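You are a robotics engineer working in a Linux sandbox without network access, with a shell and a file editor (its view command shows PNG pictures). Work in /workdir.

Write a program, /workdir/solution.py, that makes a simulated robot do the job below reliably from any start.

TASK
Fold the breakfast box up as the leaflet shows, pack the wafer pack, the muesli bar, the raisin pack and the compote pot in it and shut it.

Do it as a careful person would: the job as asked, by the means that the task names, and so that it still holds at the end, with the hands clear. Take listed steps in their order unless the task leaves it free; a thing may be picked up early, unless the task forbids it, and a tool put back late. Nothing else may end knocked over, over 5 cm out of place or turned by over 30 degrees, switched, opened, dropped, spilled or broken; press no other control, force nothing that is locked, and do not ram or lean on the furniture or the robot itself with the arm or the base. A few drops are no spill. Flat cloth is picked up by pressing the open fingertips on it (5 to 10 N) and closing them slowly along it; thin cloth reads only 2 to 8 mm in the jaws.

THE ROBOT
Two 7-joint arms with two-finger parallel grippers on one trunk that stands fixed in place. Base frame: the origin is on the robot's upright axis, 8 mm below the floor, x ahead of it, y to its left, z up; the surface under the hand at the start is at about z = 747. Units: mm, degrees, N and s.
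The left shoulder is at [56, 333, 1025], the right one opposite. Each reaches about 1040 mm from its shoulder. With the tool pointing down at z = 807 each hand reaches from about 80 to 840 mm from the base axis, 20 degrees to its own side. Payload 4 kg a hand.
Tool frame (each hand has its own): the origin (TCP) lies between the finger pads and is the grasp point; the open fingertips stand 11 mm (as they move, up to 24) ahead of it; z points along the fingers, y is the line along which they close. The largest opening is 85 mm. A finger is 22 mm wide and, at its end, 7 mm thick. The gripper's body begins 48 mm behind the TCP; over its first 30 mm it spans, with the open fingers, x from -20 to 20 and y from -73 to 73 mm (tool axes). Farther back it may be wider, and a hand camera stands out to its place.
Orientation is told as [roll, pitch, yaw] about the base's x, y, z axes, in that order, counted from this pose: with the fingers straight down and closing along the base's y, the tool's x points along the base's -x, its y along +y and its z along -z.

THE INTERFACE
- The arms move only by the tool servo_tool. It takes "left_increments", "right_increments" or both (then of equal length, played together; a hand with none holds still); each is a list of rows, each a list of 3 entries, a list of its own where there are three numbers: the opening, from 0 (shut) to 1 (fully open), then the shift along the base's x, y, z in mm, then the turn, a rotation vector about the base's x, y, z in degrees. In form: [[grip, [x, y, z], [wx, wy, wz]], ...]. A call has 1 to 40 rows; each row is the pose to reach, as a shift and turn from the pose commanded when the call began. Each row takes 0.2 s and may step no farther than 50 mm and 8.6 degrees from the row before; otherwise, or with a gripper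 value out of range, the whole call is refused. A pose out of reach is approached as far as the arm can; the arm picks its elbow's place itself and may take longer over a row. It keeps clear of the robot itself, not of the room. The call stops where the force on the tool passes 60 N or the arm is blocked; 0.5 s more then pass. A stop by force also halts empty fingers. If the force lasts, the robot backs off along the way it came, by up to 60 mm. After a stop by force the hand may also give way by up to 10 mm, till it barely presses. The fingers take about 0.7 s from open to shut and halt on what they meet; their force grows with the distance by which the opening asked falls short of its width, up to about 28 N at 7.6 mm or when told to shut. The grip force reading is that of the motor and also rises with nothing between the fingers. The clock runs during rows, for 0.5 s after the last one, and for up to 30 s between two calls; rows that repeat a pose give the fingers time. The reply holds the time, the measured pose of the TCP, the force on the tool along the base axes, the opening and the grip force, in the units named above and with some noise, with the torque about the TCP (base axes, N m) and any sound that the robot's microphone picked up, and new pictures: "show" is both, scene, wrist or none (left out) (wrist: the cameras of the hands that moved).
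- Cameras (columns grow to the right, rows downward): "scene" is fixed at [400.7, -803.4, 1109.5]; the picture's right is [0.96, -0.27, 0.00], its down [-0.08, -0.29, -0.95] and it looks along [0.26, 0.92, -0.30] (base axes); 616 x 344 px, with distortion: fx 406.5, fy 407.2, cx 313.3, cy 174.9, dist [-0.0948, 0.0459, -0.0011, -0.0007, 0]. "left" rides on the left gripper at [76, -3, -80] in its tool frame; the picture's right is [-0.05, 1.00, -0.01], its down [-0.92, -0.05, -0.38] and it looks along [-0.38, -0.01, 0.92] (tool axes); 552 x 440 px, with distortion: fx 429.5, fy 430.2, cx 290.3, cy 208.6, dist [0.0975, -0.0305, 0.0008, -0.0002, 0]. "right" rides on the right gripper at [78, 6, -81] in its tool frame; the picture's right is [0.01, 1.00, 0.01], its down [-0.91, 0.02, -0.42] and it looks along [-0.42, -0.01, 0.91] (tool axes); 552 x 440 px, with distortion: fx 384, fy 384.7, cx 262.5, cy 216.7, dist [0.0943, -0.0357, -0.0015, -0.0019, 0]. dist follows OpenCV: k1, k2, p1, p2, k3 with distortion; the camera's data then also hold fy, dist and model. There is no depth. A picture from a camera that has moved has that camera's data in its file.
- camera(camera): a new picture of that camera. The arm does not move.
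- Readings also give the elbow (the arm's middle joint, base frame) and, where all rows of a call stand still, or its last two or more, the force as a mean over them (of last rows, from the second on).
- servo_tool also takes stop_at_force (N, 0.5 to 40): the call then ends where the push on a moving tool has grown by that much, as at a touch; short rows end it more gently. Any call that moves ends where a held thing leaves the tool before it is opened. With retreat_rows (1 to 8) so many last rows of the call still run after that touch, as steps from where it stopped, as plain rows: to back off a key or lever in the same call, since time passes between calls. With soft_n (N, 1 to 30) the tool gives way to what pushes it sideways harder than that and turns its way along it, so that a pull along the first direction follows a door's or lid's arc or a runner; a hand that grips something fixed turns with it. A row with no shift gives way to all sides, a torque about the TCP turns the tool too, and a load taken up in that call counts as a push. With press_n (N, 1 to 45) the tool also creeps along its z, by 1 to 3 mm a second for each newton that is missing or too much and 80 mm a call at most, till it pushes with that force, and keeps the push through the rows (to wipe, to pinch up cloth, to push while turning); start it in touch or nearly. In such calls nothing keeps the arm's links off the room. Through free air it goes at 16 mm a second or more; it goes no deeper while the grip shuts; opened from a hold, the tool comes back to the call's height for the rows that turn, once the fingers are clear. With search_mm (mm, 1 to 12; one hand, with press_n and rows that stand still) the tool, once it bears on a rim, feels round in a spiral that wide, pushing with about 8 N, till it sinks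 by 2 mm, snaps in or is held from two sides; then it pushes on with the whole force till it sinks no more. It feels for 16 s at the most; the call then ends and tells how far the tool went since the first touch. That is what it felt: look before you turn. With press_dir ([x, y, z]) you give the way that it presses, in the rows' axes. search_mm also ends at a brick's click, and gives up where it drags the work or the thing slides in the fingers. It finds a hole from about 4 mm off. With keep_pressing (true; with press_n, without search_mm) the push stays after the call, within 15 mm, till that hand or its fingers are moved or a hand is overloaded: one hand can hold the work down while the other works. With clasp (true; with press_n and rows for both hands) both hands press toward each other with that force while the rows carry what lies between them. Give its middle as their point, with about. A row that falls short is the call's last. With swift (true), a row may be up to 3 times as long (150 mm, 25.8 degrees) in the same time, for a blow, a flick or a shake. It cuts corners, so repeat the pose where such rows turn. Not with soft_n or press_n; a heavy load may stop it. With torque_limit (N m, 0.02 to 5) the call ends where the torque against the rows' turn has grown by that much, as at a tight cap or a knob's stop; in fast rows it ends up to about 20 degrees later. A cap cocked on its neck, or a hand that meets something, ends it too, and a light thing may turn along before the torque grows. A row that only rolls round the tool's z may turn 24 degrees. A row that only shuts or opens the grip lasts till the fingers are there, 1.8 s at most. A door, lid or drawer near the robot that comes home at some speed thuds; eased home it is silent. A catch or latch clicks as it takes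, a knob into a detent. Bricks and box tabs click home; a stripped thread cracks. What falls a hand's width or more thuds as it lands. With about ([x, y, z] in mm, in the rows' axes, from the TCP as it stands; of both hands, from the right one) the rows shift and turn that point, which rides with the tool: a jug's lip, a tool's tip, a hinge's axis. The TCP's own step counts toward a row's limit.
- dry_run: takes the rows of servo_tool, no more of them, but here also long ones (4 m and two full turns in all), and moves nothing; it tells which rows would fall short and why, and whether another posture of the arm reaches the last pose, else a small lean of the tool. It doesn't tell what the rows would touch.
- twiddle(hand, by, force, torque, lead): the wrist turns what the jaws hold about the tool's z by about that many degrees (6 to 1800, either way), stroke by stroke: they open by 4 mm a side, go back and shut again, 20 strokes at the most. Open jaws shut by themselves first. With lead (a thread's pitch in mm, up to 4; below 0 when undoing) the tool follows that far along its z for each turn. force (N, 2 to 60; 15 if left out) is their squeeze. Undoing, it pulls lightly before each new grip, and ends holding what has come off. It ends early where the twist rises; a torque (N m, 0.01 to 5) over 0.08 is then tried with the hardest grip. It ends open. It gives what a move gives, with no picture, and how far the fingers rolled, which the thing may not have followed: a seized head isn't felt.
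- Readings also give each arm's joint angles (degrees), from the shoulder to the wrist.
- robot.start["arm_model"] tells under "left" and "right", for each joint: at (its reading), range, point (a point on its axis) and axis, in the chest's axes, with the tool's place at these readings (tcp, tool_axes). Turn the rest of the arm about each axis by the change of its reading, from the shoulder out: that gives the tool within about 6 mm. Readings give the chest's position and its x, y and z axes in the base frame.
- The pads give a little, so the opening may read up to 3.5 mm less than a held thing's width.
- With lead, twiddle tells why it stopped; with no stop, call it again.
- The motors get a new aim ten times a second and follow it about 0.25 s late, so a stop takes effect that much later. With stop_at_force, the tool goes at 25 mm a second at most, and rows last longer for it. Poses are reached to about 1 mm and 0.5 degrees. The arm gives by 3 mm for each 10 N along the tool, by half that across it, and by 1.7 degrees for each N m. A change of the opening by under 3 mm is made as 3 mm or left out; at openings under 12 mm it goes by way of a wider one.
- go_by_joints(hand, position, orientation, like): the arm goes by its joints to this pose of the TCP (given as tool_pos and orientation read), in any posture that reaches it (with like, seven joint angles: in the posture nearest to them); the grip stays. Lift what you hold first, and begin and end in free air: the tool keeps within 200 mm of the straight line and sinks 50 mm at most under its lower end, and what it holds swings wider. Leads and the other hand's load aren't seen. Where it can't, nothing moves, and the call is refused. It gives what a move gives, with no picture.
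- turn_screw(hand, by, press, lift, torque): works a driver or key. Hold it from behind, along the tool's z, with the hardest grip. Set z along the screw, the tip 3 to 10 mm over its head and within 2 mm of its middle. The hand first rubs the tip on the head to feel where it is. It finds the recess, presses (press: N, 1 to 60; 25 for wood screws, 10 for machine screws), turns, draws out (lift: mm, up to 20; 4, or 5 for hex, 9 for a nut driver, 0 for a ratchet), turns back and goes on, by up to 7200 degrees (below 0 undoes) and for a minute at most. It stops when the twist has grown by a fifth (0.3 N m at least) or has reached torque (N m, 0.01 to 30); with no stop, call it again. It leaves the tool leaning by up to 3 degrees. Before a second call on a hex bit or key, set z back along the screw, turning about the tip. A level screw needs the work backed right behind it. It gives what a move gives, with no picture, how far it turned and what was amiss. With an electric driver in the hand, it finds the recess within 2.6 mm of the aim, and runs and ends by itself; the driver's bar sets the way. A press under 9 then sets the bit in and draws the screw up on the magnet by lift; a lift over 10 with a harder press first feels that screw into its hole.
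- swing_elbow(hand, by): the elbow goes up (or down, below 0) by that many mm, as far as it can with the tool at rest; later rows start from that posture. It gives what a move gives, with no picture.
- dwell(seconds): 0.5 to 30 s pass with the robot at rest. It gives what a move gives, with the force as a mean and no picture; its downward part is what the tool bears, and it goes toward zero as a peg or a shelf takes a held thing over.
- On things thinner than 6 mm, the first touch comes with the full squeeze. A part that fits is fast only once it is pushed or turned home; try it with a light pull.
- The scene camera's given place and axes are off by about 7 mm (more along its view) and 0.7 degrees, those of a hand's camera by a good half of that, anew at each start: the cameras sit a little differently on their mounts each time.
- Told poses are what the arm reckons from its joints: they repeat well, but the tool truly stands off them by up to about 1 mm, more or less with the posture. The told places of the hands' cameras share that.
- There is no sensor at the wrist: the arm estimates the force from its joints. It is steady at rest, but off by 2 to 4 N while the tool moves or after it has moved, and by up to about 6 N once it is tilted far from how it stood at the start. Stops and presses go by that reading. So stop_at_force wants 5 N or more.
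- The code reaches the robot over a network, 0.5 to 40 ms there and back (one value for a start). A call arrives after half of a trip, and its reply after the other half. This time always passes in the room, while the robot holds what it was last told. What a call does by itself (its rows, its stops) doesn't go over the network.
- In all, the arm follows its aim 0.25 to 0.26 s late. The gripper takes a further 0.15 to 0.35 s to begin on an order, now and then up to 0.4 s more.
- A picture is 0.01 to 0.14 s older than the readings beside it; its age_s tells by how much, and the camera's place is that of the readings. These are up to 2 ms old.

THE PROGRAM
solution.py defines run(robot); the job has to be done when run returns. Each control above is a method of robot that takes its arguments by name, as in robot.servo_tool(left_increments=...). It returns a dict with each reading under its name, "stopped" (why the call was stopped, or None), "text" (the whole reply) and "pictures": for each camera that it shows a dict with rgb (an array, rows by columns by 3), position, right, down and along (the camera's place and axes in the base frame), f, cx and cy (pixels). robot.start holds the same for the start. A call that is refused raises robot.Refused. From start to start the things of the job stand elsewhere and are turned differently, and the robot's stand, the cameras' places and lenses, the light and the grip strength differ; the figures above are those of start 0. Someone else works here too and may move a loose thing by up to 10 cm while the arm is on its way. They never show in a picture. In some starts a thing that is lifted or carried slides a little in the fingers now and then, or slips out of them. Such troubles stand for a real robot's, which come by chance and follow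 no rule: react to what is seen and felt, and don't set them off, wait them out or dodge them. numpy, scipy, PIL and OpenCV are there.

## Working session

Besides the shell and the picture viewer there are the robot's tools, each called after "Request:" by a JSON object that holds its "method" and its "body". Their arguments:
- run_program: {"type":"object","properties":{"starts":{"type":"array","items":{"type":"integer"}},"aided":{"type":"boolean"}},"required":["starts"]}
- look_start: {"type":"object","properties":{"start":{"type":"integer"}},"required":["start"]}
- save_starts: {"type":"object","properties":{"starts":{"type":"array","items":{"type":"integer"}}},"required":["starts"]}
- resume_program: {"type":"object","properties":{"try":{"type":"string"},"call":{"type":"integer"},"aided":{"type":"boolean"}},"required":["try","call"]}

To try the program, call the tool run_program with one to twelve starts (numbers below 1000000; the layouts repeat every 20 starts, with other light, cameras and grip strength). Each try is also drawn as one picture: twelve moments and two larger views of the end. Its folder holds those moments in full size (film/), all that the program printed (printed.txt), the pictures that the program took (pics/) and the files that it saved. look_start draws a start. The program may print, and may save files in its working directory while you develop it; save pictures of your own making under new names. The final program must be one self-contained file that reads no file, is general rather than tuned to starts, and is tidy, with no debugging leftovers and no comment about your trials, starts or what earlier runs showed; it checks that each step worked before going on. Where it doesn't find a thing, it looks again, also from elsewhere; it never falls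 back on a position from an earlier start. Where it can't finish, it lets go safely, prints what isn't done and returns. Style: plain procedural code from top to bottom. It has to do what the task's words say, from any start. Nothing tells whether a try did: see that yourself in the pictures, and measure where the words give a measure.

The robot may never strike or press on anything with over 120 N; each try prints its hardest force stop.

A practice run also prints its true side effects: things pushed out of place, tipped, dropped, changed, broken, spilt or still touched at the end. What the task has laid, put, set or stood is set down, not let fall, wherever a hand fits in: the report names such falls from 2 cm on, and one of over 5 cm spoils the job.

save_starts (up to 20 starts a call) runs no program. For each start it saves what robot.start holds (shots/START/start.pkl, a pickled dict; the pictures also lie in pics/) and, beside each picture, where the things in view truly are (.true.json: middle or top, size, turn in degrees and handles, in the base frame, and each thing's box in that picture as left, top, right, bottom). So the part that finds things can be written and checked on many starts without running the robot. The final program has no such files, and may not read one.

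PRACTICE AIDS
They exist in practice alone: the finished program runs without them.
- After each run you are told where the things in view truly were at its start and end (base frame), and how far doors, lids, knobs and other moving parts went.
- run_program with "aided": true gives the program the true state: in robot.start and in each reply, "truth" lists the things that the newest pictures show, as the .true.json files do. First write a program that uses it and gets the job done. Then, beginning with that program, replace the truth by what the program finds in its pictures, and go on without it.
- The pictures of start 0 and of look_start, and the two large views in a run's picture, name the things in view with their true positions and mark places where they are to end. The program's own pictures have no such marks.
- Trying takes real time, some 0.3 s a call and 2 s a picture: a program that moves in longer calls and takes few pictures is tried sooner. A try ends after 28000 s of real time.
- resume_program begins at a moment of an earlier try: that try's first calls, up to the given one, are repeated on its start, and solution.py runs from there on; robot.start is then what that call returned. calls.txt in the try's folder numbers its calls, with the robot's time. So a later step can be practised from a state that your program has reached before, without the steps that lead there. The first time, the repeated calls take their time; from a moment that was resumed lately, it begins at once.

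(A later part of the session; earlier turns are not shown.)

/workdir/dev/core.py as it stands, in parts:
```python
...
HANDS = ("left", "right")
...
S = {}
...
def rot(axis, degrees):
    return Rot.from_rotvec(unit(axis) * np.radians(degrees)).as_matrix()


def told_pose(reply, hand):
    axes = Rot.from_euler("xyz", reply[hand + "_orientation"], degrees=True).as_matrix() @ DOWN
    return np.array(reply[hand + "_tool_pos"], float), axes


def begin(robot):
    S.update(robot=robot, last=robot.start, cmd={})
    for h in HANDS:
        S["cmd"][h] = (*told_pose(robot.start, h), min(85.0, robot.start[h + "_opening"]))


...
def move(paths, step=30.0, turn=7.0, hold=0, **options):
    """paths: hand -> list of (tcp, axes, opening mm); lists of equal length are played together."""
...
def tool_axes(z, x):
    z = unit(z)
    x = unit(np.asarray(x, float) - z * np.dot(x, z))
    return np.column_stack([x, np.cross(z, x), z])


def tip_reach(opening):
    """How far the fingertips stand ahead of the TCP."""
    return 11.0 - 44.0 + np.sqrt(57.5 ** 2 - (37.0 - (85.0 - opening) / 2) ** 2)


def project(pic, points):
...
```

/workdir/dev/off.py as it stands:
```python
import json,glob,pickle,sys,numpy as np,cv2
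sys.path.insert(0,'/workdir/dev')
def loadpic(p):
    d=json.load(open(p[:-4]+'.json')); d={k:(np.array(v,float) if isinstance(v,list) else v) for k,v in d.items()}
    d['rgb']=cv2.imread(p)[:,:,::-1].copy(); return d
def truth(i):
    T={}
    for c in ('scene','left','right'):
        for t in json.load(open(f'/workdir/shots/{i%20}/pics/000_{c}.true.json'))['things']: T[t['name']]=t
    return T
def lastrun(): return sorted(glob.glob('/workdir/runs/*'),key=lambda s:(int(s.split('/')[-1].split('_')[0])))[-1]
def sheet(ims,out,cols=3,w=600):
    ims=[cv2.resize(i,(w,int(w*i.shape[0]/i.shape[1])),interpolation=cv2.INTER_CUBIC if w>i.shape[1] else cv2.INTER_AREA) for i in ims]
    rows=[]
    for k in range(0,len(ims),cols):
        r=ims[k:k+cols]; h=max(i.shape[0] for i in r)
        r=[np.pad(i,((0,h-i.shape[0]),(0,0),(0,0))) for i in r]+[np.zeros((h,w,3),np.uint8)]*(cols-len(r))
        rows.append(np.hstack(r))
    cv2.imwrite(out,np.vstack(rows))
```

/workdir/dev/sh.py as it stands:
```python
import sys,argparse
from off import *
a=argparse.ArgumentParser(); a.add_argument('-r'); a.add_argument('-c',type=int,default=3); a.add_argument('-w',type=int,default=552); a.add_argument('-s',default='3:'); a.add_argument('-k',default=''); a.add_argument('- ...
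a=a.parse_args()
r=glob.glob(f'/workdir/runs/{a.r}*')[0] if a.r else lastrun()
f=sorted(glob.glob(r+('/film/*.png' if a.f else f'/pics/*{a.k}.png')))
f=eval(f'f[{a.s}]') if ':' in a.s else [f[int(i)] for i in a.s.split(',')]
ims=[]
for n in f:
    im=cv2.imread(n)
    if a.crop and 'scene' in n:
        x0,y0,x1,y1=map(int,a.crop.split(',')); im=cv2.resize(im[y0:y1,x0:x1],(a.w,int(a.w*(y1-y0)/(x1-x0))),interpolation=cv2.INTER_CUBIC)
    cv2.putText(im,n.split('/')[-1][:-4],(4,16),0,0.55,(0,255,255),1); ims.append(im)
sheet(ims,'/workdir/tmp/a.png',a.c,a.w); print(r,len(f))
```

View /workdir/tmp/b.png

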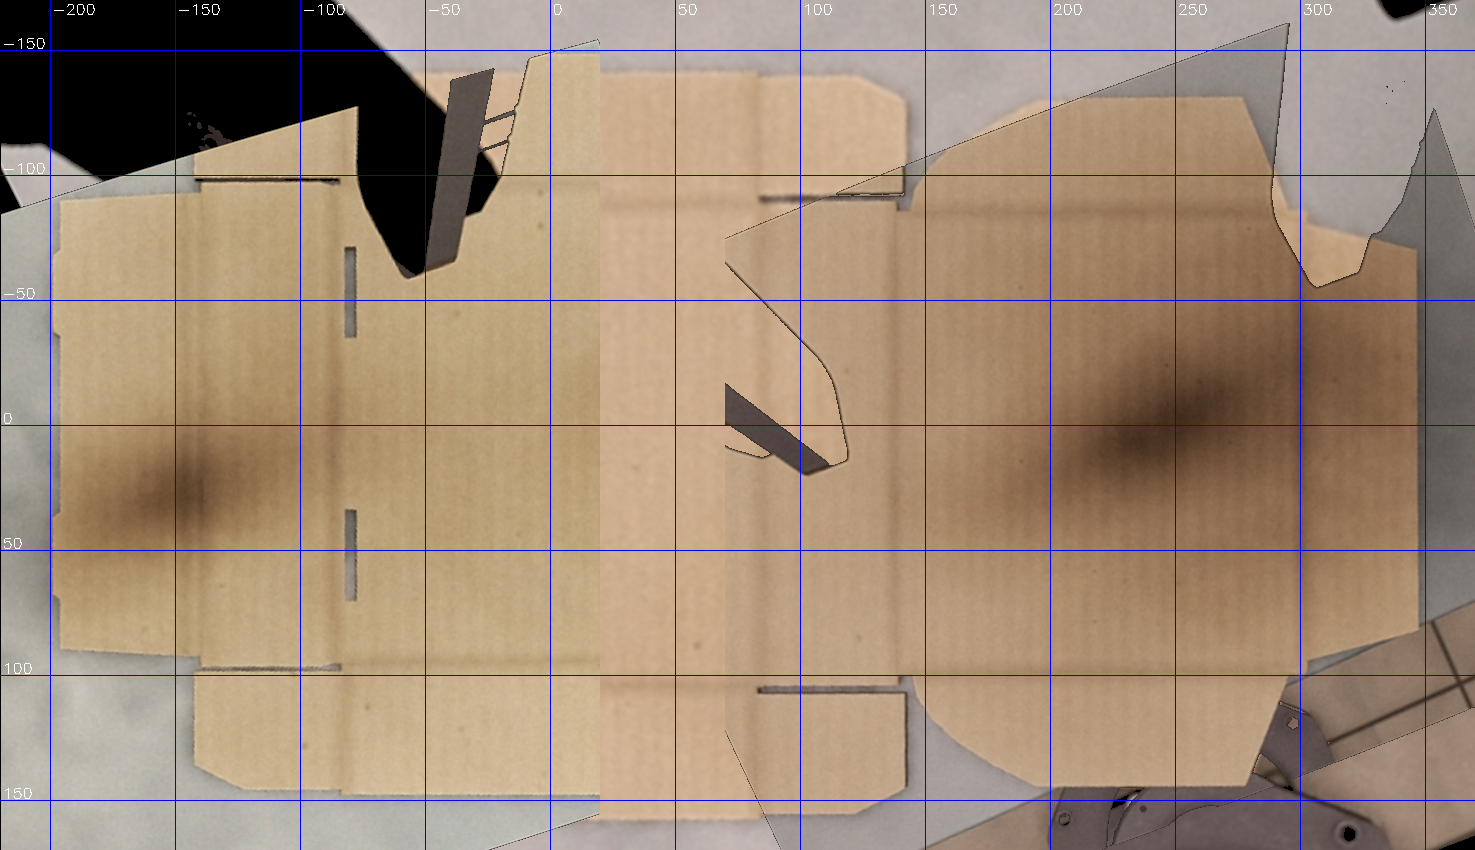

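```bash
cd /workdir; cat > tmp/g.py <<'E'
import sys; sys.path.insert(0,'dev')
from off import *; from core import *
f=sorted(glob.glob('runs/005_start1/pics/*left.png'))[1:]
k=2.2; ims=[]
for n in f:
    p=loadpic(n)
    xs=np.arange(-110,110,1/k); zs=np.arange(190,-40,-1/k)
    X,Z=np.meshgrid(xs,zs)
    G=np.stack([450.3+X,-50.4+0*X+8,900+Z],-1)
    uv=project(p,G).astype(np.float32)
    im=cv2.remap(p['rgb'][:,:,::-1],uv[...,0],uv[...,1],cv2.INTER_CUBIC)
    im=(255*(im/255.)**0.55).astype(np.uint8)
    for x in range(-100,101,20): cv2.line(im,(int((x+110)*k),0),(int((x+110)*k),999),(255,120,0),1)
    for z in range(-20,181,20): cv2.line(im,(0,int((190-z)*k)),(999,int((190-z)*k)),(255,120,0),1); cv2.putText(im,str(z),(0,int((190-z)*k)),0,0.4,(0,255,255))
    ims.append(im)
cv2.imwrite('tmp/a.png',np.hstack(ims))
E
python3 tmp/g.py
```

```text
(no output)
```

View /workdir/tmp/a.png

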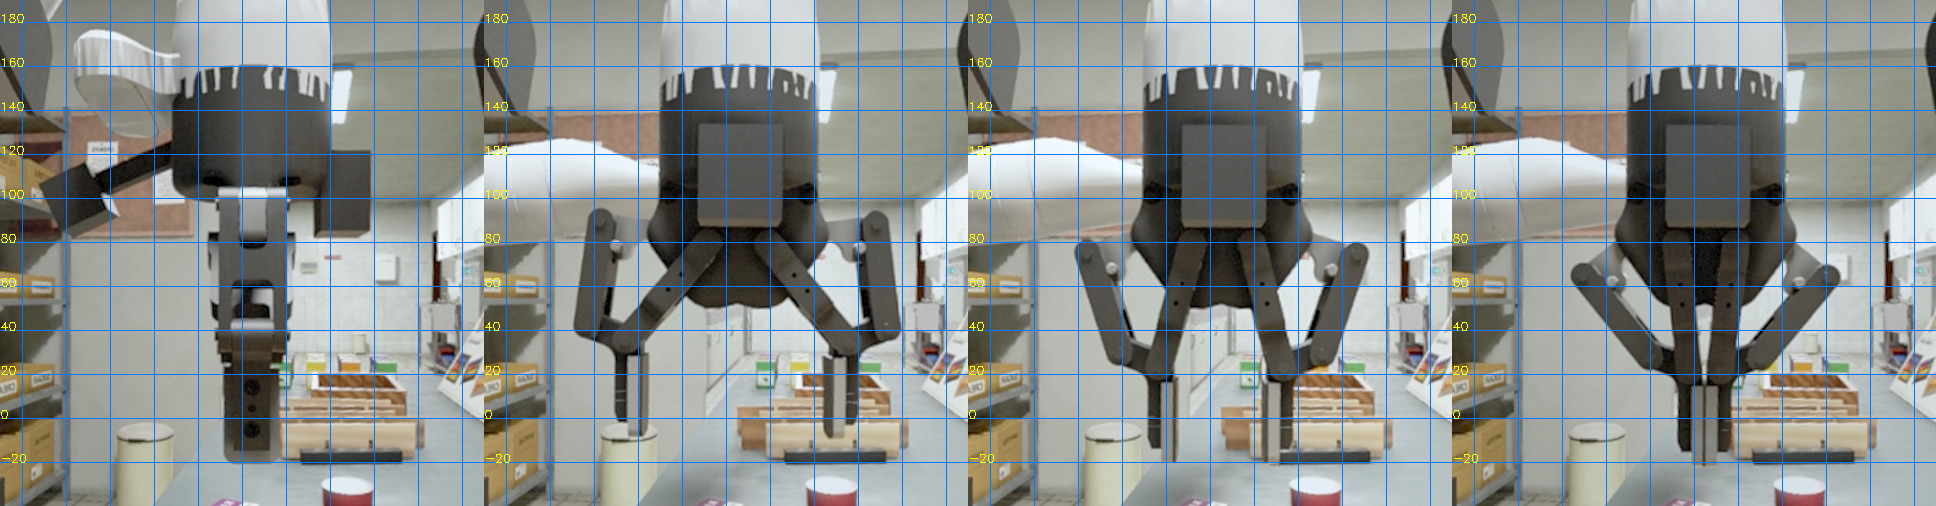

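```bash
cd /workdir; cat > dev/xp.py <<'E'
U, V, W = np.eye(3)
SHORT={'right side':'Rs','left side':'Ls','right front ear':'Rfe','left front ear':'Lfe','right back ear':'Rbe','left back ear':'Lbe','front wall':'Fw','wall top':'Top','inner wall':'In','back wall':'Bw','lid':'Lid','right lid wing':'Rw','left lid wing':'Lw','lid flap':'Fl'}
def frame_from_truth(reply):
    T={t['name']:t for t in flat_truth(reply)}
    b=T['breakfast box']; R=rot(W,b['yaw'])
    v=-R[:,1]; mirror=v[1]<0
    u=np.cross(v,W)*(-1 if mirror else 1)
    S['F']=np.column_stack([u,v,W]); S['O']=np.array([b['centre'][0],b['centre'][1],b['centre'][2]-1.5]); S['mirror']=mirror
    S['front'],S['back']=('right','left') if mirror else ('left','right')
def flat_truth(reply):
    t=reply.get('truth',[])
    if isinstance(t,dict): t=t.get('things',t)
    return t
def P(tip,z=(0,0,-1),x=(-1,0,0),g=0.0,off=(0,0)):
    axes=tool_axes(S['F']@np.asarray(z,float),S['F']@np.asarray(x,float))
    oy=off[1]*(-1 if S['mirror'] else 1)
    return S['O']+S['F']@np.asarray(tip,float)-axes@np.array([off[0],oy,tip_reach(g)]),axes,g
def tipW(h):
    p,a=told_pose(S['last'],h); return S['F'].T@(p+a[:,2]*tip_reach(min(85,S['last'][h+'_opening']))-S['O'])
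def r1(x): return np.round(x,1).tolist()
def log(tag,cams=('scene',)):
    L=S['last']; s=f"{tag} t={L['time']:.0f}"
    for h in HANDS:
        s+=f" {h[0]}{r1(tipW(h))} F{r1(S['F'].T@np.array(L[h+'_contact_force']))} o{L[h+'_opening']}"
    if L['stopped']: s+=' STOP '+str(L['stopped'])[:60]
    for line in L['text'].split('\n'):
        if 'sound' in line or 'hear' in line: s+=' '+line
    seen={}
    for c in cams:
        for t in flat_truth(S['robot'].camera(camera=c)): seen[t['name']]=t
    for n,k in SHORT.items():
        t=seen.get('breakfast box '+n)
        if t and abs(t['now'])>0.6: s+=f" {k}={t['now']:.0f}"
    b=seen.get('breakfast box')
    if b:
        d=S['F'].T@(np.array(b['centre'])-S['O']); yaw=(b['yaw']-np.degrees(np.arctan2(S['F'][0,1],-S['F'][1,1]))+180)%360-180
        s+=f" box{r1(d)} {yaw:.0f} tilt{b.get('tilt')}"
    print(s)
def lean(deg,az):
    """tool z for a hand whose body leans by deg toward azimuth az (0 = +u, 90 = +v)"""
    a,b=np.radians(deg),np.radians(az)
    return -np.array([np.sin(a)*np.cos(b),np.sin(a)*np.sin(b),np.cos(a)])
E
cat > dev/e1.py <<'E'
def run(robot):
    begin(robot); frame_from_truth(robot.start)
    Fh,Bh=S['front'],S['back']
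    zl=lean(30,60)
    hold=lambda w:P([40,40,w],zl)
    move({Fh:[P([40,80,150],zl),hold(20)],Bh:[P([-160,-40,150],off=(-11,0)),P([-154,-40,12],off=(-11,0))]})
    log('a',())
    move({Fh:hold(-3)},stop_at_force=8); log('touchL',())
    move({Bh:P([-154,-40,-6],off=(-11,0))},stop_at_force=6); log('touchR',())
    print(S['last']['text'])
    for w in (3,1,0,-1,-2,-3,1,0):
        move({Bh:P([-154,-40,w],off=(-11,0))},hold=2); log(f'w{w}',())
    move({Fh:hold(3)},hold=2); log('hold',())
    for u in (-151,-150,-149,-148,-147):
        move({Bh:P([u,-40,0],off=(-11,0))},hold=2); log(f'u{u}',())
    for a in (4,8,15,25,40,60,75,90):
        r=50.5 if a<30 else 46
        move({Bh:P([-96.5-r*np.cos(np.radians(a)),-40,r*np.sin(np.radians(a))],off=(-11,0))},step=4,hold=2); log(f'a{a}')
    move({Bh:P([-160,-40,50],off=(-11,0))},step=10,hold=2); log('rel')
    robot.dwell(seconds=10); log('rel10')
E
cat dev/core.py dev/xp.py dev/e1.py > solution.py
```

```text
(no output)
```

Request:
{"method": "run_program", "body": {"starts": [1], "aided": true}}

```text
start 1: the program ran to its end; ended at 47 s after 37 calls; force stops 0; side effects: bb box is still touched; picture: runs/006_start1/film.png
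truly, at the start (base frame, mm): breakfast box middle [554.0, 64.0, 745.0], turned 177.0 degrees; wafer pack middle [447.0, 438.0, 755.0], turned 170.0 degrees; breakfast box inside top [554.0, 62.0, 746.0], turned 177.0 degrees; muesli bar middle [472.0, 310.0, 753.0], turned 39.0 degrees; raisin pack middle [430.0, -298.0, 753.0], turned 115.0 degrees; compote pot middle [550.0, -362.0, 755.0], turned -54.0 degrees; breakfast box lid middle [544.0, -157.0, 745.0], turned to 0.0 degrees (shut 90.0, open 0.0); breakfast box lid flap middle [540.0, -260.0, 745.0], turned to 0.0 degrees (shut 90.0, open 0.0); breakfast box right lid wing middle [432.0, -156.0, 745.0], turned to 0.0 degrees (shut 90.0, open 0.0); breakfast box left lid wing middle [657.0, -165.0, 745.0], turned to 0.0 degrees (shut 90.0, open 0.0); breakfast box back wall middle [549.0, -49.0, 745.0], turned to -0.0 degrees (shut 90.0, open 0.0); breakfast box right back ear middle [426.0, -43.0, 745.0], turned to 0.0 degrees (shut 90.0, open 0.0); breakfast box inner wall middle [562.0, 236.0, 745.0], turned to -0.0 degrees (shut 90.0, open 0.0); breakfast box right front ear middle [436.0, 182.0, 745.0], turned to -0.0 degrees (shut 90.0, open 0.0); breakfast box wall top middle [560.0, 207.0, 745.0], turned to -0.0 degrees (shut 90.0, open 0.0); breakfast box front wall middle [559.0, 177.0, 745.0], turned to -0.0 degrees (shut 90.0, open 0.0)
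truly, at the end (base frame, mm): breakfast box middle [555.0, 64.0, 745.0], turned 178.0 degrees; wafer pack middle [447.0, 438.0, 755.0], turned 170.0 degrees; breakfast box inside top [555.0, 62.0, 746.0], turned 178.0 degrees; muesli bar middle [472.0, 310.0, 753.0], turned 39.0 degrees; raisin pack middle [430.0, -298.0, 753.0], turned 115.0 degrees; compote pot middle [550.0, -362.0, 755.0], turned -54.0 degrees; breakfast box front wall middle [559.0, 177.0, 745.0], turned to 0.0 degrees (shut 90.0, open 0.0); breakfast box right side middle [432.0, 68.0, 745.0], turned to 0.9 degrees (shut 90.0, open 0.0); breakfast box left side middle [678.0, 59.0, 745.0], turned to 0.0 degrees (shut 90.0, open 0.0); breakfast box left front ear middle [682.0, 171.0, 745.0], turned to 0.0 degrees (shut 90.0, open 0.0); breakfast box wall top middle [561.0, 207.0, 745.0], turned to -0.0 degrees (shut 90.0, open 0.0); breakfast box right back ear middle [428.0, -44.0, 745.0], turned to 0.0 degrees (shut 90.0, open 0.0); breakfast box inner wall middle [562.0, 236.0, 745.0], turned to -0.0 degrees (shut 90.0, open 0.0); breakfast box back wall middle [550.0, -50.0, 745.0], turned to -0.0 degrees (shut 90.0, open 0.0); breakfast box right front ear middle [436.0, 181.0, 745.0], turned to 0.0 degrees (shut 90.0, open 0.0); breakfast box left back ear middle [673.0, -54.0, 745.0], turned to 0.0 degrees (shut 90.0, open 0.0)
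truly, parts that move: breakfast box lid turns from 90 (shut) to 0 (open) degrees: 0 at the start, 0 to 0 on the way, 0 at the end; breakfast box lid flap turns from 90 (shut) to 0 (open) degrees: 0 at the start, 0 to 0 on the way, 0 at the end; breakfast box right lid wing turns from 90 (shut) to 0 (open) degrees: 0 at the start, 0 to 0 on the way, 0 at the end; breakfast box left lid wing turns from 90 (shut) to 0 (open) degrees: 0 at the start, 0 to 0 on the way, 0 at the end; breakfast box back wall turns from 90 (shut) to 0 (open) degrees: -0 at the start, -0 to -0 on the way, -0 at the end; breakfast box right back ear turns from 90 (shut) to 0 (open) degrees: 0 at the start, 0 to 0 on the way, 0 at the end; breakfast box inner wall turns from 90 (shut) to 0 (open) degrees: -0 at the start, -0 to -0 on the way, -0 at the end; breakfast box right front ear turns from 90 (shut) to 0 (open) degrees: -0 at the start, -0 to -0 on the way, 0 at the end
0.4, 0.1] o0.0
w0 t=10 l[40.1, 39.7, 6.6] F[-1.7, -1.8, 1.9] o0.0 r[-165.1, -40.0, 0.5] F[0.3, -0.5, 1.2] o0.0
w-1 t=11 l[40.1, 39.7, 6.6] F[-1.6, -1.9, 1.7] o0.0 r[-165.2, -40.0, 0.5] F[-0.2, -0.9, 2.8] o0.0
w-2 t=12 l[40.1, 39.7, 6.6] F[-1.5, -1.9, 1.7] o0.0 r[-165.3, -40.2, 0.3] F[-0.5, -1.4, 4.7] o0.0
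w-3 t=13 l[40.1, 39.7, 6.6] F[-1.3, -1.9, 1.7] o0.0 r[-165.3, -40.2, 0.3] F[-0.9, -2.0, 6.8] o0.0
w1 t=14 l[40.1, 39.7, 6.6] F[-1.6, -1.9, 1.8] o0.0 r[-165.5, -40.3, 0.4] F[-0.4, -0.9, 0.0] o0.0
w0 t=16 l[40.1, 39.7, 6.6] F[-1.6, -1.9, 1.8] o0.0 r[-165.4, -40.2, 0.4] F[-0.4, -0.8, -0.1] o0.0
hold t=17 l[40.1, 39.8, 5.7] F[-3.1, -1.9, 5.4] o0.0 r[-165.5, -40.2, 0.4] F[-0.1, -0.8, 0.1] o0.0
u-151 t=18 l[40.1, 39.8, 5.7] F[-3.0, -1.9, 5.3] o0.0 r[-162.2, -40.0, 0.3] F[-1.8, 0.3, 3.7] o0.0
u-150 t=19 l[40.1, 39.8, 5.7] F[-3.0, -2.0, 5.3] o0.0 r[-161.8, -40.2, 0.3] F[-2.2, 0.2, 3.9] o0.0
u-149 t=20 l[40.1, 39.8, 5.7] F[-3.0, -2.0, 5.3] o0.0 r[-160.4, -40.8, 0.3] F[-1.4, 1.7, 3.1] o0.0
u-148 t=21 l[40.1, 39.7, 5.7] F[-3.0, -1.9, 5.3] o0.0 r[-159.3, -40.4, 0.4] F[-1.5, 0.4, 2.2] o0.0
u-147 t=22 l[40.1, 39.7, 5.7] F[-2.9, -2.0, 5.3] o0.0 r[-158.8, -40.6, 0.4] F[-1.4, 1.2, 1.8] o0.0
a4 t=23 l[40.6, 39.6, 5.7] F[-2.2, -2.3, 5.1] o0.0 r[-158.0, -40.8, 3.5] F[-1.6, 0.5, -2.4] o0.0 Rs=1 box[1.0, 0.1, 1.5] 1 tilt0
a8 t=24 l[40.6, 39.6, 5.7] F[-2.2, -2.2, 5.1] o0.0 r[-157.9, -40.4, 7.1] F[-1.2, -0.7, 0.0] o0.0 Rs=1 box[1.0, 0.1, 1.5] 1 tilt0
a15 t=26 l[40.6, 39.6, 5.7] F[-2.3, -2.2, 5.1] o0.0 r[-156.9, -40.5, 13.1] F[-0.3, -1.4, -1.2] o0.0 Rs=1 box[1.0, 0.1, 1.5] 1 tilt0
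a25 t=27 l[40.7, 39.6, 5.8] F[-2.3, -2.2, 5.2] o0.0 r[-153.1, -40.7, 20.8] F[-0.9, 1.4, -1.4] o0.0 Rs=1 box[1.0, 0.1, 1.5] 1 tilt0
a40 t=29 l[40.7, 39.6, 5.7] F[-2.2, -2.2, 5.2] o0.0 r[-143.4, -40.9, 29.3] F[-4.2, 0.3, -1.3] o0.0 Rs=1 box[1.0, 0.1, 1.5] 1 tilt0
a60 t=31 l[40.7, 39.6, 5.7] F[-2.2, -2.2, 5.2] o0.0 r[-131.0, -40.9, 39.6] F[-2.4, 0.5, -1.8] o0.0 Rs=1 box[1.0, 0.1, 1.5] 1 tilt0
a75 t=33 l[40.7, 39.6, 5.7] F[-2.2, -2.2, 5.2] o0.0 r[-119.3, -40.4, 44.3] F[0.4, 0.5, -2.2] o0.0 Rs=1 box[1.0, 0.1, 1.5] 1 tilt0
a90 t=34 l[40.7, 39.6, 5.8] F[-2.2, -2.2, 5.2] o0.0 r[-107.7, -40.4, 45.5] F[-1.8, 1.1, -1.2] o0.0 Rs=1 box[1.0, 0.1, 1.5] 1 tilt0
rel t=37 l[40.7, 39.6, 5.7] F[-2.2, -2.1, 5.2] o0.0 r[-171.0, -40.7, 49.7] F[0.7, -0.3, 0.7] o0.0 Rs=1 box[1.0, 0.1, 1.5] 1 tilt0
rel10 t=37 l[40.7, 39.6, 5.7] F[-2.2, -2.1, 5.2] o0.0 r[-171.0, -40.7, 49.7] F[0.7, -0.3, 0.7] o0.0 Rs=1 box[1.0, 0.1, 1.5] 1 tilt0
```

```bash
cd /workdir; python3 dev/sh.py -c 4 -w 450 -crop 220,60,480,260 -s 3:11
```

```text
/workdir/runs/006_start1 8
```

```bash
cd /workdir; head -4 runs/006_start1/printed.txt | cut -c1-250; sed -i "s/^    print(s)$/    open('log.txt','a').write(s+'\\\\n')/" dev/xp.py
cat > dev/e1.py <<'E'
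def run(robot):
    begin(robot); frame_from_truth(robot.start)
    Fh,Bh=S['front'],S['back']
    zl=lean(20,60)
    hold=lambda w:P([30,10,w],zl)
    move({Fh:[P([40,80,150],zl),hold(20)],Bh:[P([-160,-40,150],off=(-11,0)),P([-156,-30,12],off=(-11,0))]})
    move({Fh:hold(-5),Bh:P([-156,-30,0],off=(-11,0))},step=4,hold=2); log('hold',())
    for u in (-150,-148,-146):
        move({Bh:P([u,-30,0],off=(-11,0))},hold=2); log(f'u{u}',())
    for a in (4,8,15,25):
        r=49.5
        move({Bh:P([-96.5-r*np.cos(np.radians(a)),-30,53*np.sin(np.radians(a))],off=(-11,0))},step=2,hold=2); log(f'a{a}')
    move({Bh:P([-170,-30,50],off=(-11,0))},step=10,hold=2); log('rel')
    # inner pad face, open gripper, tool y along u
    for tilt in (4,):
        z=lean(tilt,180)
        Q=lambda u,w:P([u,-30,w],z,(0,-1,0),g=60,off=(0,S['sg']*30))
        S['sg']=-1 if (P([0,0,0],z,(0,-1,0))[1][:,1]@S['F'][:,0])>0 else 1
        move({Bh:[Q(-156,50),Q(-156,12)]}); move({Bh:Q(-156,0.5)},step=4,hold=2); log('down',())
        for u in (-150,-148,-146):
            move({Bh:Q(u,0.5)},hold=2); log(f'u{u}',())
        for a in (4,8,15,25,40):
            r=49.5
            move({Bh:Q(-96.5-r*np.cos(np.radians(a)),0.5+53*np.sin(np.radians(a)))},step=2,hold=2); log(f'a{a}')
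        move({Bh:Q(-170,70)},step=10,hold=2); log('rel')
E
cat dev/core.py dev/xp.py dev/e1.py > solution.py
cat > L <<'E'
#!/bin/bash
d=$(ls -d /workdir/runs/* | sort -t/ -k4 -n | tail -1); [ -n "$1" ] && d=$(ls -d /workdir/runs/$1*|head -1)
cat $(find $d -name log.txt)
E
chmod +x L
```

```text
a t=4 l[39.4, 39.4, 19.3] F[-1.6, -1.3, 0.0] o0.0 r[-165.4, -39.5, 11.9] F[-0.6, 3.4, 0.5] o0.0
touchL t=5 l[40.1, 39.7, 6.2] F[-2.0, -1.3, 3.4] o0.0 r[-165.3, -39.7, 12.3] F[-0.0, 2.2, -0.1] o0.0 STOP stopped in row 1 (left hand): the force on the tool changed 
touchR t=6 l[40.1, 39.7, 6.5] F[-1.6, -1.9, 2.1] o0.0 r[-165.2, -39.3, 0.4] F[-2.5, -0.2, -0.1] o0.0 STOP stopped in row 1 (right hand): the force on the tool changed
time: 6.5
```

Request:
{"method": "run_program", "body": {"starts": [1], "aided": true}}

```text
start 1: the program ran to its end; ended at 37 s after 32 calls; force stops 0; side effects: bb box is still touched; picture: runs/007_start1/film.png
truly, at the start (base frame, mm): breakfast box middle [554.0, 64.0, 745.0], turned 177.0 degrees; wafer pack middle [447.0, 438.0, 755.0], turned 170.0 degrees; breakfast box inside top [554.0, 62.0, 746.0], turned 177.0 degrees; muesli bar middle [472.0, 310.0, 753.0], turned 39.0 degrees; raisin pack middle [430.0, -298.0, 753.0], turned 115.0 degrees; compote pot middle [550.0, -362.0, 755.0], turned -54.0 degrees; breakfast box lid middle [544.0, -157.0, 745.0], turned to 0.0 degrees (shut 90.0, open 0.0); breakfast box lid flap middle [540.0, -260.0, 745.0], turned to 0.0 degrees (shut 90.0, open 0.0); breakfast box right lid wing middle [432.0, -156.0, 745.0], turned to 0.0 degrees (shut 90.0, open 0.0); breakfast box left lid wing middle [657.0, -165.0, 745.0], turned to 0.0 degrees (shut 90.0, open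 0.0); breakfast box back wall middle [549.0, -49.0, 745.0], turned to -0.0 degrees (shut 90.0, open 0.0); breakfast box right back ear middle [426.0, -43.0, 745.0], turned to 0.0 degrees (shut 90.0, open 0.0); breakfast box inner wall middle [562.0, 236.0, 745.0], turned to -0.0 degrees (shut 90.0, open 0.0); breakfast box right front ear middle [436.0, 182.0, 745.0], turned to -0.0 degrees (shut 90.0, open 0.0); breakfast box wall top middle [560.0, 207.0, 745.0], turned to -0.0 degrees (shut 90.0, open 0.0); breakfast box front wall middle [559.0, 177.0, 745.0], turned to -0.0 degrees (shut 90.0, open 0.0)
truly, at the end (base frame, mm): breakfast box middle [556.0, 63.0, 745.0], turned 178.0 degrees; wafer pack middle [447.0, 438.0, 755.0], turned 170.0 degrees; breakfast box inside top [555.0, 61.0, 746.0], turned 178.0 degrees; muesli bar middle [472.0, 310.0, 753.0], turned 39.0 degrees; raisin pack middle [430.0, -298.0, 753.0], turned 115.0 degrees; compote pot middle [550.0, -362.0, 755.0], turned -54.0 degrees; breakfast box left side middle [679.0, 58.0, 745.0], turned to 0.0 degrees (shut 90.0, open 0.0); breakfast box right side middle [432.0, 68.0, 745.0], turned to 0.9 degrees (shut 90.0, open 0.0); breakfast box front wall middle [560.0, 176.0, 745.0], turned to 0.0 degrees (shut 90.0, open 0.0); breakfast box right back ear middle [428.0, -44.0, 745.0], turned to 0.0 degrees (shut 90.0, open 0.0); breakfast box left front ear middle [683.0, 170.0, 745.0], turned to 0.0 degrees (shut 90.0, open 0.0); breakfast box wall top middle [562.0, 206.0, 745.0], turned to -0.0 degrees (shut 90.0, open 0.0); breakfast box back wall middle [551.0, -50.0, 745.0], turned to 0.0 degrees (shut 90.0, open 0.0); breakfast box left back ear middle [674.0, -55.0, 745.0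], turned to 0.0 degrees (shut 90.0, open 0.0); breakfast box inner wall middle [563.0, 235.0, 745.0], turned to -0.0 degrees (shut 90.0, open 0.0); breakfast box right front ear middle [437.0, 181.0, 745.0], turned to 0.0 degrees (shut 90.0, open 0.0)
truly, parts that move: breakfast box lid turns from 90 (shut) to 0 (open) degrees: 0 at the start, 0 to 0 on the way, 0 at the end; breakfast box lid flap turns from 90 (shut) to 0 (open) degrees: 0 at the start, 0 to 0 on the way, 0 at the end; breakfast box right lid wing turns from 90 (shut) to 0 (open) degrees: 0 at the start, 0 to 0 on the way, 0 at the end; breakfast box left lid wing turns from 90 (shut) to 0 (open) degrees: 0 at the start, 0 to 0 on the way, 0 at the end; breakfast box back wall turns from 90 (shut) to 0 (open) degrees: -0 at the start, -0 to -0 on the way, 0 at the end; breakfast box right back ear turns from 90 (shut) to 0 (open) degrees: 0 at the start, 0 to 0 on the way, 0 at the end; breakfast box inner wall turns from 90 (shut) to 0 (open) degrees: -0 at the start, -0 to -0 on the way, -0 at the end; breakfast box right front ear turns from 90 (shut) to 0 (open) degrees: -0 at the start, -0 to -0 on the way, 0 at the end
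```

```bash
cd /workdir; ./L; python3 dev/sh.py -c 4 -w 450 -crop 220,60,480,260 -s 3:11
```

```text
hold t=6 l[31.0, 9.5, 4.1] F[-4.9, 1.5, 15.5] o0.0 r[-167.6, -30.2, 0.3] F[0.1, 0.9, 0.2] o0.0
u-150 t=7 l[31.0, 9.5, 4.1] F[-4.8, 1.4, 15.4] o0.0 r[-161.5, -30.3, 0.2] F[-2.6, 0.4, -1.1] o0.0
u-148 t=8 l[31.0, 9.5, 4.1] F[-4.8, 1.5, 15.4] o0.0 r[-159.4, -30.3, 0.5] F[-3.3, 0.2, -1.7] o0.0
u-146 t=9 l[31.2, 9.4, 4.0] F[-3.6, 0.9, 15.7] o0.0 r[-158.3, -29.7, 0.9] F[-3.9, 0.3, 0.4] o0.0
a4 t=11 l[31.5, 9.3, 4.0] F[-3.4, 0.7, 15.3] o0.0 r[-157.7, -30.3, 3.7] F[-2.6, -1.0, -1.6] o0.0 Rs=3 box[1.1, -0.9, 1.5] 1 tilt0
a8 t=12 l[31.4, 9.4, 4.1] F[-3.3, 0.6, 15.3] o0.0 r[-156.5, -29.5, 7.6] F[-1.1, -0.5, -1.2] o0.0 Rs=1 box[1.1, -0.9, 1.5] 1 tilt0
a15 t=14 l[31.5, 9.4, 4.1] F[-3.2, 0.6, 15.3] o0.0 r[-155.4, -30.7, 14.3] F[-0.9, -0.1, -0.8] o0.0 Rs=1 box[1.1, -0.9, 1.5] 1 tilt0
a25 t=16 l[31.5, 9.4, 4.1] F[-3.1, 0.6, 15.3] o0.0 r[-152.4, -30.6, 22.5] F[-0.9, -1.1, -1.8] o0.0 Rs=1 box[1.1, -0.9, 1.5] 1 tilt0
rel t=17 l[31.5, 9.4, 4.1] F[-3.1, 0.6, 15.3] o0.0 r[-181.3, -30.0, 50.1] F[-2.1, 2.0, -1.8] o0.0 Rs=1 box[1.1, -0.9, 1.5] 1 tilt0
down t=23 l[31.6, 9.3, 4.1] F[-3.0, 0.4, 15.2] o0.0 r[-126.2, -30.0, 2.8] F[-1.8, 1.6, 0.5] o60.8
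u-150 t=24 l[31.6, 9.3, 4.1] F[-3.0, 0.4, 15.1] o0.0 r[-120.3, -29.8, 2.9] F[-0.8, 0.2, 0.0] o60.8
u-148 t=25 l[31.6, 9.3, 4.1] F[-2.9, 0.4, 15.2] o0.0 r[-118.5, -30.3, 3.1] F[-3.9, 1.0, 0.4] o60.8
u-146 t=26 l[31.6, 9.3, 4.1] F[-2.9, 0.4, 15.1] o0.0 r[-116.3, -30.0, 3.2] F[-1.8, -0.8, -0.6] o60.8
a4 t=27 l[31.6, 9.3, 4.1] F[-2.9, 0.3, 15.2] o0.0 r[-116.3, -30.2, 7.0] F[-1.2, 2.0, -1.4] o60.8 Rs=1 box[1.1, -0.9, 1.5] 1 tilt0
a8 t=29 l[31.6, 9.3, 4.1] F[-2.8, 0.4, 15.1] o0.0 r[-115.4, -30.0, 10.3] F[-1.4, 1.1, -1.3] o60.8 Rs=1 box[1.1, -0.9, 1.5] 1 tilt0
a15 t=30 l[31.6, 9.3, 4.1] F[-2.9, 0.3, 15.2] o0.0 r[-114.4, -29.8, 16.4] F[-1.2, 1.6, -0.1] o60.8 Rs=1 box[2.0, -0.9, 1.5] 1 tilt0
a25 t=32 l[31.6, 9.3, 4.1] F[-2.8, 0.4, 15.2] o0.0 r[-111.7, -30.1, 25.3] F[-1.9, 1.4, -0.1] o60.8 Rs=1 box[2.0, -0.9, 1.5] 1 tilt0
a40 t=35 l[31.7, 9.3, 4.1] F[-2.8, 0.5, 15.1] o0.0 r[-104.4, -30.3, 37.5] F[0.4, 1.0, -0.4] o60.8 Rs=1 box[2.0, -0.9, 1.5] 1 tilt0
rel t=37 l[31.7, 9.2, 4.1] F[-2.8, 0.4, 15.1] o0.0 r[-140.8, -30.2, 72.2] F[0.3, -0.6, 0.0] o60.8 Rs=1 box[2.0, -0.9, 1.5] 1 tilt0
/workdir/runs/007_start1 8
```

```bash
cd /workdir; cat > dev/e1.py <<'E'
def run(robot):
    begin(robot); frame_from_truth(robot.start)
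    Fh,Bh=S['front'],S['back']
    zl=lean(20,60)
    hold=lambda w:P([30,10,w],zl)
    move({Fh:[P([40,80,150],zl),hold(20)],Bh:[P([-160,-40,150],off=(-11,0)),P([-156,-30,12],off=(-11,0))]})
    move({Fh:hold(-10),Bh:P([-156,-30,0],off=(-11,0))},step=4,hold=2); log('hold',())
    for u in (-148,-146,-144,-142):
        move({Bh:P([u,-30,0],off=(-11,0))},hold=2); log(f'u{u}',())
    for a in (4,8,15,25,40,60,90):
        r=45.5
        move({Bh:P([-96.5-r*np.cos(np.radians(a)),-30,51*np.sin(np.radians(a))],off=(-11,0))},step=2,hold=2); log(f'a{a}')
    move({Bh:P([-170,-30,50],off=(-11,0))},step=10,hold=2); log('rel')
E
cat dev/core.py dev/xp.py dev/e1.py > solution.py
```

```text
(no output)
```

Request:
{"method": "run_program", "body": {"starts": [1], "aided": true}}

```text
start 1: the program ran to its end; ended at 28 s after 22 calls; force stops 0; side effects: bb box is still touched; picture: runs/008_start1/film.png
truly, at the start (base frame, mm): breakfast box middle [554.0, 64.0, 745.0], turned 177.0 degrees; wafer pack middle [447.0, 438.0, 755.0], turned 170.0 degrees; breakfast box inside top [554.0, 62.0, 746.0], turned 177.0 degrees; muesli bar middle [472.0, 310.0, 753.0], turned 39.0 degrees; raisin pack middle [430.0, -298.0, 753.0], turned 115.0 degrees; compote pot middle [550.0, -362.0, 755.0], turned -54.0 degrees; breakfast box lid middle [544.0, -157.0, 745.0], turned to 0.0 degrees (shut 90.0, open 0.0); breakfast box lid flap middle [540.0, -260.0, 745.0], turned to 0.0 degrees (shut 90.0, open 0.0); breakfast box right lid wing middle [432.0, -156.0, 745.0], turned to 0.0 degrees (shut 90.0, open 0.0); breakfast box left lid wing middle [657.0, -165.0, 745.0], turned to 0.0 degrees (shut 90.0, open 0.0); breakfast box back wall middle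 [549.0, -49.0, 745.0], turned to -0.0 degrees (shut 90.0, open 0.0); breakfast box right back ear middle [426.0, -43.0, 745.0], turned to 0.0 degrees (shut 90.0, open 0.0); breakfast box inner wall middle [562.0, 236.0, 745.0], turned to -0.0 degrees (shut 90.0, open 0.0); breakfast box right front ear middle [436.0, 182.0, 745.0], turned to -0.0 degrees (shut 90.0, open 0.0); breakfast box wall top middle [560.0, 207.0, 745.0], turned to -0.0 degrees (shut 90.0, open 0.0); breakfast box front wall middle [559.0, 177.0, 745.0], turned to -0.0 degrees (shut 90.0, open 0.0)
truly, at the end (base frame, mm): breakfast box middle [557.0, 63.0, 745.0], turned 178.0 degrees; wafer pack middle [447.0, 438.0, 755.0], turned 170.0 degrees; breakfast box inside top [557.0, 61.0, 746.0], turned 178.0 degrees; muesli bar middle [472.0, 310.0, 753.0], turned 39.0 degrees; raisin pack middle [430.0, -298.0, 753.0], turned 115.0 degrees; compote pot middle [550.0, -362.0, 755.0], turned -54.0 degrees; breakfast box left side middle [680.0, 58.0, 745.0], turned to 0.0 degrees (shut 90.0, open 0.0); breakfast box right side middle [434.0, 68.0, 745.0], turned to 0.4 degrees (shut 90.0, open 0.0); breakfast box front wall middle [562.0, 176.0, 745.0], turned to 0.0 degrees (shut 90.0, open 0.0); breakfast box right back ear middle [430.0, -45.0, 745.0], turned to 0.0 degrees (shut 90.0, open 0.0); breakfast box left front ear middle [684.0, 170.0, 745.0], turned to 0.0 degrees (shut 90.0, open 0.0); breakfast box wall top middle [563.0, 206.0, 745.0], turned to -0.0 degrees (shut 90.0, open 0.0); breakfast box back wall middle [552.0, -51.0, 745.0], turned to 0.0 degrees (shut 90.0, open 0.0); breakfast box left back ear middle [675.0, -55.0, 745.0], turned to 0.0 degrees (shut 90.0, open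 0.0); breakfast box inner wall middle [564.0, 235.0, 745.0], turned to -0.0 degrees (shut 90.0, open 0.0); breakfast box right front ear middle [439.0, 180.0, 745.0], turned to 0.0 degrees (shut 90.0, open 0.0)
truly, parts that move: breakfast box lid turns from 90 (shut) to 0 (open) degrees: 0 at the start, 0 to 0 on the way, 0 at the end; breakfast box lid flap turns from 90 (shut) to 0 (open) degrees: 0 at the start, 0 to 0 on the way, 0 at the end; breakfast box right lid wing turns from 90 (shut) to 0 (open) degrees: 0 at the start, 0 to 0 on the way, 0 at the end; breakfast box left lid wing turns from 90 (shut) to 0 (open) degrees: 0 at the start, 0 to 0 on the way, 0 at the end; breakfast box back wall turns from 90 (shut) to 0 (open) degrees: -0 at the start, -0 to -0 on the way, 0 at the end; breakfast box right back ear turns from 90 (shut) to 0 (open) degrees: 0 at the start, 0 to 0 on the way, 0 at the end; breakfast box inner wall turns from 90 (shut) to 0 (open) degrees: -0 at the start, -0 to -0 on the way, -0 at the end; breakfast box right front ear turns from 90 (shut) to 0 (open) degrees: -0 at the start, -0 to -0 on the way, 0 at the end
```

```bash
cd /workdir; ./L; python3 dev/sh.py -c 4 -w 450 -crop 220,60,480,260 -s 3:11
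```

```text
hold t=6 l[31.2, 9.6, 4.0] F[-6.3, 4.2, 24.4] o0.0 r[-167.1, -30.4, 0.6] F[-0.6, 1.3, -0.4] o0.0
u-148 t=7 l[31.2, 9.6, 4.0] F[-5.5, 3.8, 24.3] o0.0 r[-158.9, -30.5, 0.3] F[-0.1, 0.5, -1.0] o0.0
u-146 t=8 l[31.5, 9.6, 3.9] F[-5.0, 3.5, 24.1] o0.0 r[-158.3, -30.1, 0.7] F[-2.3, 0.1, -1.7] o0.0
u-144 t=10 l[31.8, 9.3, 4.1] F[-4.6, 3.1, 22.7] o0.0 r[-157.8, -30.1, 0.5] F[-4.1, -0.3, 0.4] o0.0
u-142 t=11 l[32.8, 9.3, 4.0] F[-3.3, 2.2, 21.9] o0.0 r[-156.9, -30.2, 0.3] F[-5.9, -2.5, 0.2] o0.0
a4 t=12 l[32.9, 9.2, 4.0] F[-3.0, 2.1, 21.7] o0.0 r[-156.4, -30.4, 2.7] F[-6.2, -2.2, -0.5] o0.0 Rs=2 box[2.0, -0.9, 1.5] 1 tilt0
a8 t=13 l[33.1, 9.1, 4.0] F[-2.7, 2.0, 21.6] o0.0 r[-156.1, -30.8, 5.5] F[-6.4, -0.3, -1.1] o0.0 Rs=5 box[3.0, -0.8, 1.5] 1 tilt0
a15 t=15 l[33.3, 9.0, 4.0] F[-2.4, 1.7, 21.5] o0.0 r[-152.2, -30.3, 12.9] F[0.2, 2.0, -1.0] o0.0 box[3.0, -0.8, 1.5] 1 tilt0
a25 t=17 l[33.3, 9.0, 4.0] F[-2.4, 1.8, 21.5] o0.0 r[-149.6, -30.4, 22.3] F[0.5, 1.0, -0.4] o0.0 box[3.0, -0.8, 1.5] 1 tilt0
a40 t=19 l[33.3, 9.0, 4.0] F[-2.3, 1.7, 21.5] o0.0 r[-142.6, -29.6, 32.9] F[-0.8, 1.2, -1.4] o0.0 box[3.0, -0.8, 1.5] 1 tilt0
a60 t=22 l[33.2, 9.0, 4.1] F[-2.2, 1.6, 21.4] o0.0 r[-130.4, -29.6, 44.7] F[-1.1, 0.3, -1.8] o0.0 box[3.0, -0.8, 1.5] 1 tilt0
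a90 t=25 l[33.2, 8.8, 4.2] F[-2.1, 1.5, 21.4] o0.0 r[-107.9, -30.2, 50.8] F[-2.9, 0.4, -0.8] o0.0 box[3.0, -0.8, 1.5] 1 tilt0
rel t=28 l[33.2, 8.8, 4.2] F[-2.0, 1.5, 21.4] o0.0 r[-181.4, -30.1, 50.8] F[-0.5, 0.9, -1.7] o0.0 box[3.0, -0.8, 1.5] 1 tilt0
/workdir/runs/008_start1 8
```

```bash
cd /workdir; cat >> dev/xp.py <<'E'
def pad_corners(g,s):
    ys=(-7-g/2,7+g/2) if s==0 else (s*g/2,s*(g/2+7))
    return np.array([[x,y,0] for x in (-11,11) for y in ys],float)
def E(point,n,z,x,g=0.0,s=0):
    """pose whose finger has its lowest corner at point's height and its foremost corner (along n) at point"""
    axes=tool_axes(S['F']@np.asarray(z,float),S['F']@np.asarray(x,float))
    nn=S['F']@np.asarray(n,float)
    if s: s=s*(1 if axes[:,1]@nn<0 else -1)
    c=pad_corners(g,s)@axes.T
    o=c.mean(0); o=o+nn*((c-o)@nn).max(); o[2]=c[:,2].min()
    return S['O']+S['F']@np.asarray(point,float)-o-axes[:,2]*tip_reach(g),axes,g
def retruth():
    r=S['robot'].camera(camera='scene'); z=S['O'][2]; frame_from_truth(r); S['O'][2]=z
E
cat > dev/e1.py <<'E'
def run(robot):
    begin(robot); frame_from_truth(robot.start)
    Fh,Bh=S['front'],S['back']
    zl=lean(20,60)
    hold=lambda w:P([30,20,w],zl)
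    move({Fh:[P([40,80,150],zl),hold(20)],Bh:[P([-160,-40,150],off=(-11,0))]})
    def trial(tag,z,x,g,s,inter,step=3):
        Q=lambda u,w:E([u,-30,w],U,z,x,g,s)
        move({Fh:hold(-12),Bh:[Q(-158,40),Q(-156,12)]})
        move({Bh:[Q(-156,0),Q(-149.5+inter,0)]},step=4,hold=1); log(tag+' in',())
        move({Bh:[Q(-96.5-(53-inter)*np.cos(a),53*np.sin(a)) for a in np.radians([6,12,18,24])]},step=step); log(tag)
        move({Fh:hold(12),Bh:Q(-165,45)},step=15); retruth()
    trial('side face',lean(0,0),(-1,0,0),0,0,11)
    trial('side face lean3',lean(3,180),(-1,0,0),0,0,11,6)
    trial('corner',lean(0,0),(-1,-1,0),0,0,11)
    trial('outer',lean(0,0),(0,-1,0),0,0,11)
    trial('outer lean 8',lean(8,180),(0,-1,0),0,0,11)
    trial('inner lean 4',lean(4,180),(0,-1,0),70,1,11)
    trial('inner lean 12',lean(12,180),(0,-1,0),70,1,11)
E
cat dev/core.py dev/xp.py dev/e1.py > solution.py
```

```text
(no output)
```

Request:
{"method": "run_program", "body": {"starts": [1], "aided": true}}

```text
start 1: the program ran to its end; ended at 54 s after 43 calls; force stops 0; side effects: none; picture: runs/009_start1/film.png
truly, at the start (base frame, mm): breakfast box middle [554.0, 64.0, 745.0], turned 177.0 degrees; wafer pack middle [447.0, 438.0, 755.0], turned 170.0 degrees; breakfast box inside top [554.0, 62.0, 746.0], turned 177.0 degrees; muesli bar middle [472.0, 310.0, 753.0], turned 39.0 degrees; raisin pack middle [430.0, -298.0, 753.0], turned 115.0 degrees; compote pot middle [550.0, -362.0, 755.0], turned -54.0 degrees; breakfast box lid middle [544.0, -157.0, 745.0], turned to 0.0 degrees (shut 90.0, open 0.0); breakfast box lid flap middle [540.0, -260.0, 745.0], turned to 0.0 degrees (shut 90.0, open 0.0); breakfast box right lid wing middle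 [432.0, -156.0, 745.0], turned to 0.0 degrees (shut 90.0, open 0.0); breakfast box left lid wing middle [657.0, -165.0, 745.0], turned to 0.0 degrees (shut 90.0, open 0.0); breakfast box back wall middle [549.0, -49.0, 745.0], turned to -0.0 degrees (shut 90.0, open 0.0); breakfast box right back ear middle [426.0, -43.0, 745.0], turned to 0.0 degrees (shut 90.0, open 0.0); breakfast box inner wall middle [562.0, 236.0, 745.0], turned to -0.0 degrees (shut 90.0, open 0.0); breakfast box right front ear middle [436.0, 182.0, 745.0], turned to -0.0 degrees (shut 90.0, open 0.0); breakfast box wall top middle [560.0, 207.0, 745.0], turned to -0.0 degrees (shut 90.0, open 0.0); breakfast box front wall middle [559.0, 177.0, 745.0], turned to -0.0 degrees (shut 90.0, open 0.0)
truly, at the end (base frame, mm): breakfast box middle [570.0, 59.0, 745.0], turned -180.0 degrees; wafer pack middle [447.0, 438.0, 755.0], turned 170.0 degrees; breakfast box inside top [570.0, 57.0, 746.0], turned -180.0 degrees; muesli bar middle [472.0, 310.0, 753.0], turned 39.0 degrees; raisin pack middle [430.0, -298.0, 753.0], turned 115.0 degrees; compote pot middle [550.0, -362.0, 755.0], turned -54.0 degrees; breakfast box right side middle [446.0, 59.0, 745.0], turned to 0.0 degrees (shut 90.0, open 0.0); breakfast box front wall middle [570.0, 172.0, 745.0], turned to 0.0 degrees (shut 90.0, open 0.0); breakfast box left side middle [693.0, 59.0, 745.0], turned to 0.0 degrees (shut 90.0, open 0.0); breakfast box right back ear middle [447.0, -54.0, 745.0], turned to 0.0 degrees (shut 90.0, open 0.0); breakfast box wall top middle [570.0, 202.0, 745.0], turned to -0.0 degrees (shut 90.0, open 0.0); breakfast box left front ear middle [693.0, 171.0, 745.0], turned to 0.0 degrees (shut 90.0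, open 0.0); breakfast box back wall middle [570.0, -54.0, 745.0], turned to -0.0 degrees (shut 90.0, open 0.0); breakfast box inner wall middle [570.0, 231.0, 745.0], turned to -0.0 degrees (shut 90.0, open 0.0); breakfast box right front ear middle [447.0, 171.0, 745.0], turned to 0.1 degrees (shut 90.0, open 0.0); breakfast box left back ear middle [693.0, -54.0, 745.0], turned to 0.0 degrees (shut 90.0, open 0.0)
truly, parts that move: breakfast box lid turns from 90 (shut) to 0 (open) degrees: 0 at the start, 0 to 0 on the way, 0 at the end; breakfast box lid flap turns from 90 (shut) to 0 (open) degrees: 0 at the start, 0 to 0 on the way, 0 at the end; breakfast box right lid wing turns from 90 (shut) to 0 (open) degrees: 0 at the start, 0 to 0 on the way, 0 at the end; breakfast box left lid wing turns from 90 (shut) to 0 (open) degrees: 0 at the start, 0 to 0 on the way, 0 at the end; breakfast box back wall turns from 90 (shut) to 0 (open) degrees: -0 at the start, -0 to -0 on the way, -0 at the end; breakfast box right back ear turns from 90 (shut) to 0 (open) degrees: 0 at the start, 0 to 0 on the way, 0 at the end; breakfast box inner wall turns from 90 (shut) to 0 (open) degrees: -0 at the start, -0 to -0 on the way, -0 at the end; breakfast box right front ear turns from 90 (shut) to 0 (open) degrees: -0 at the start, -0 to 0.1 on the way, 0.1 at the end
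```

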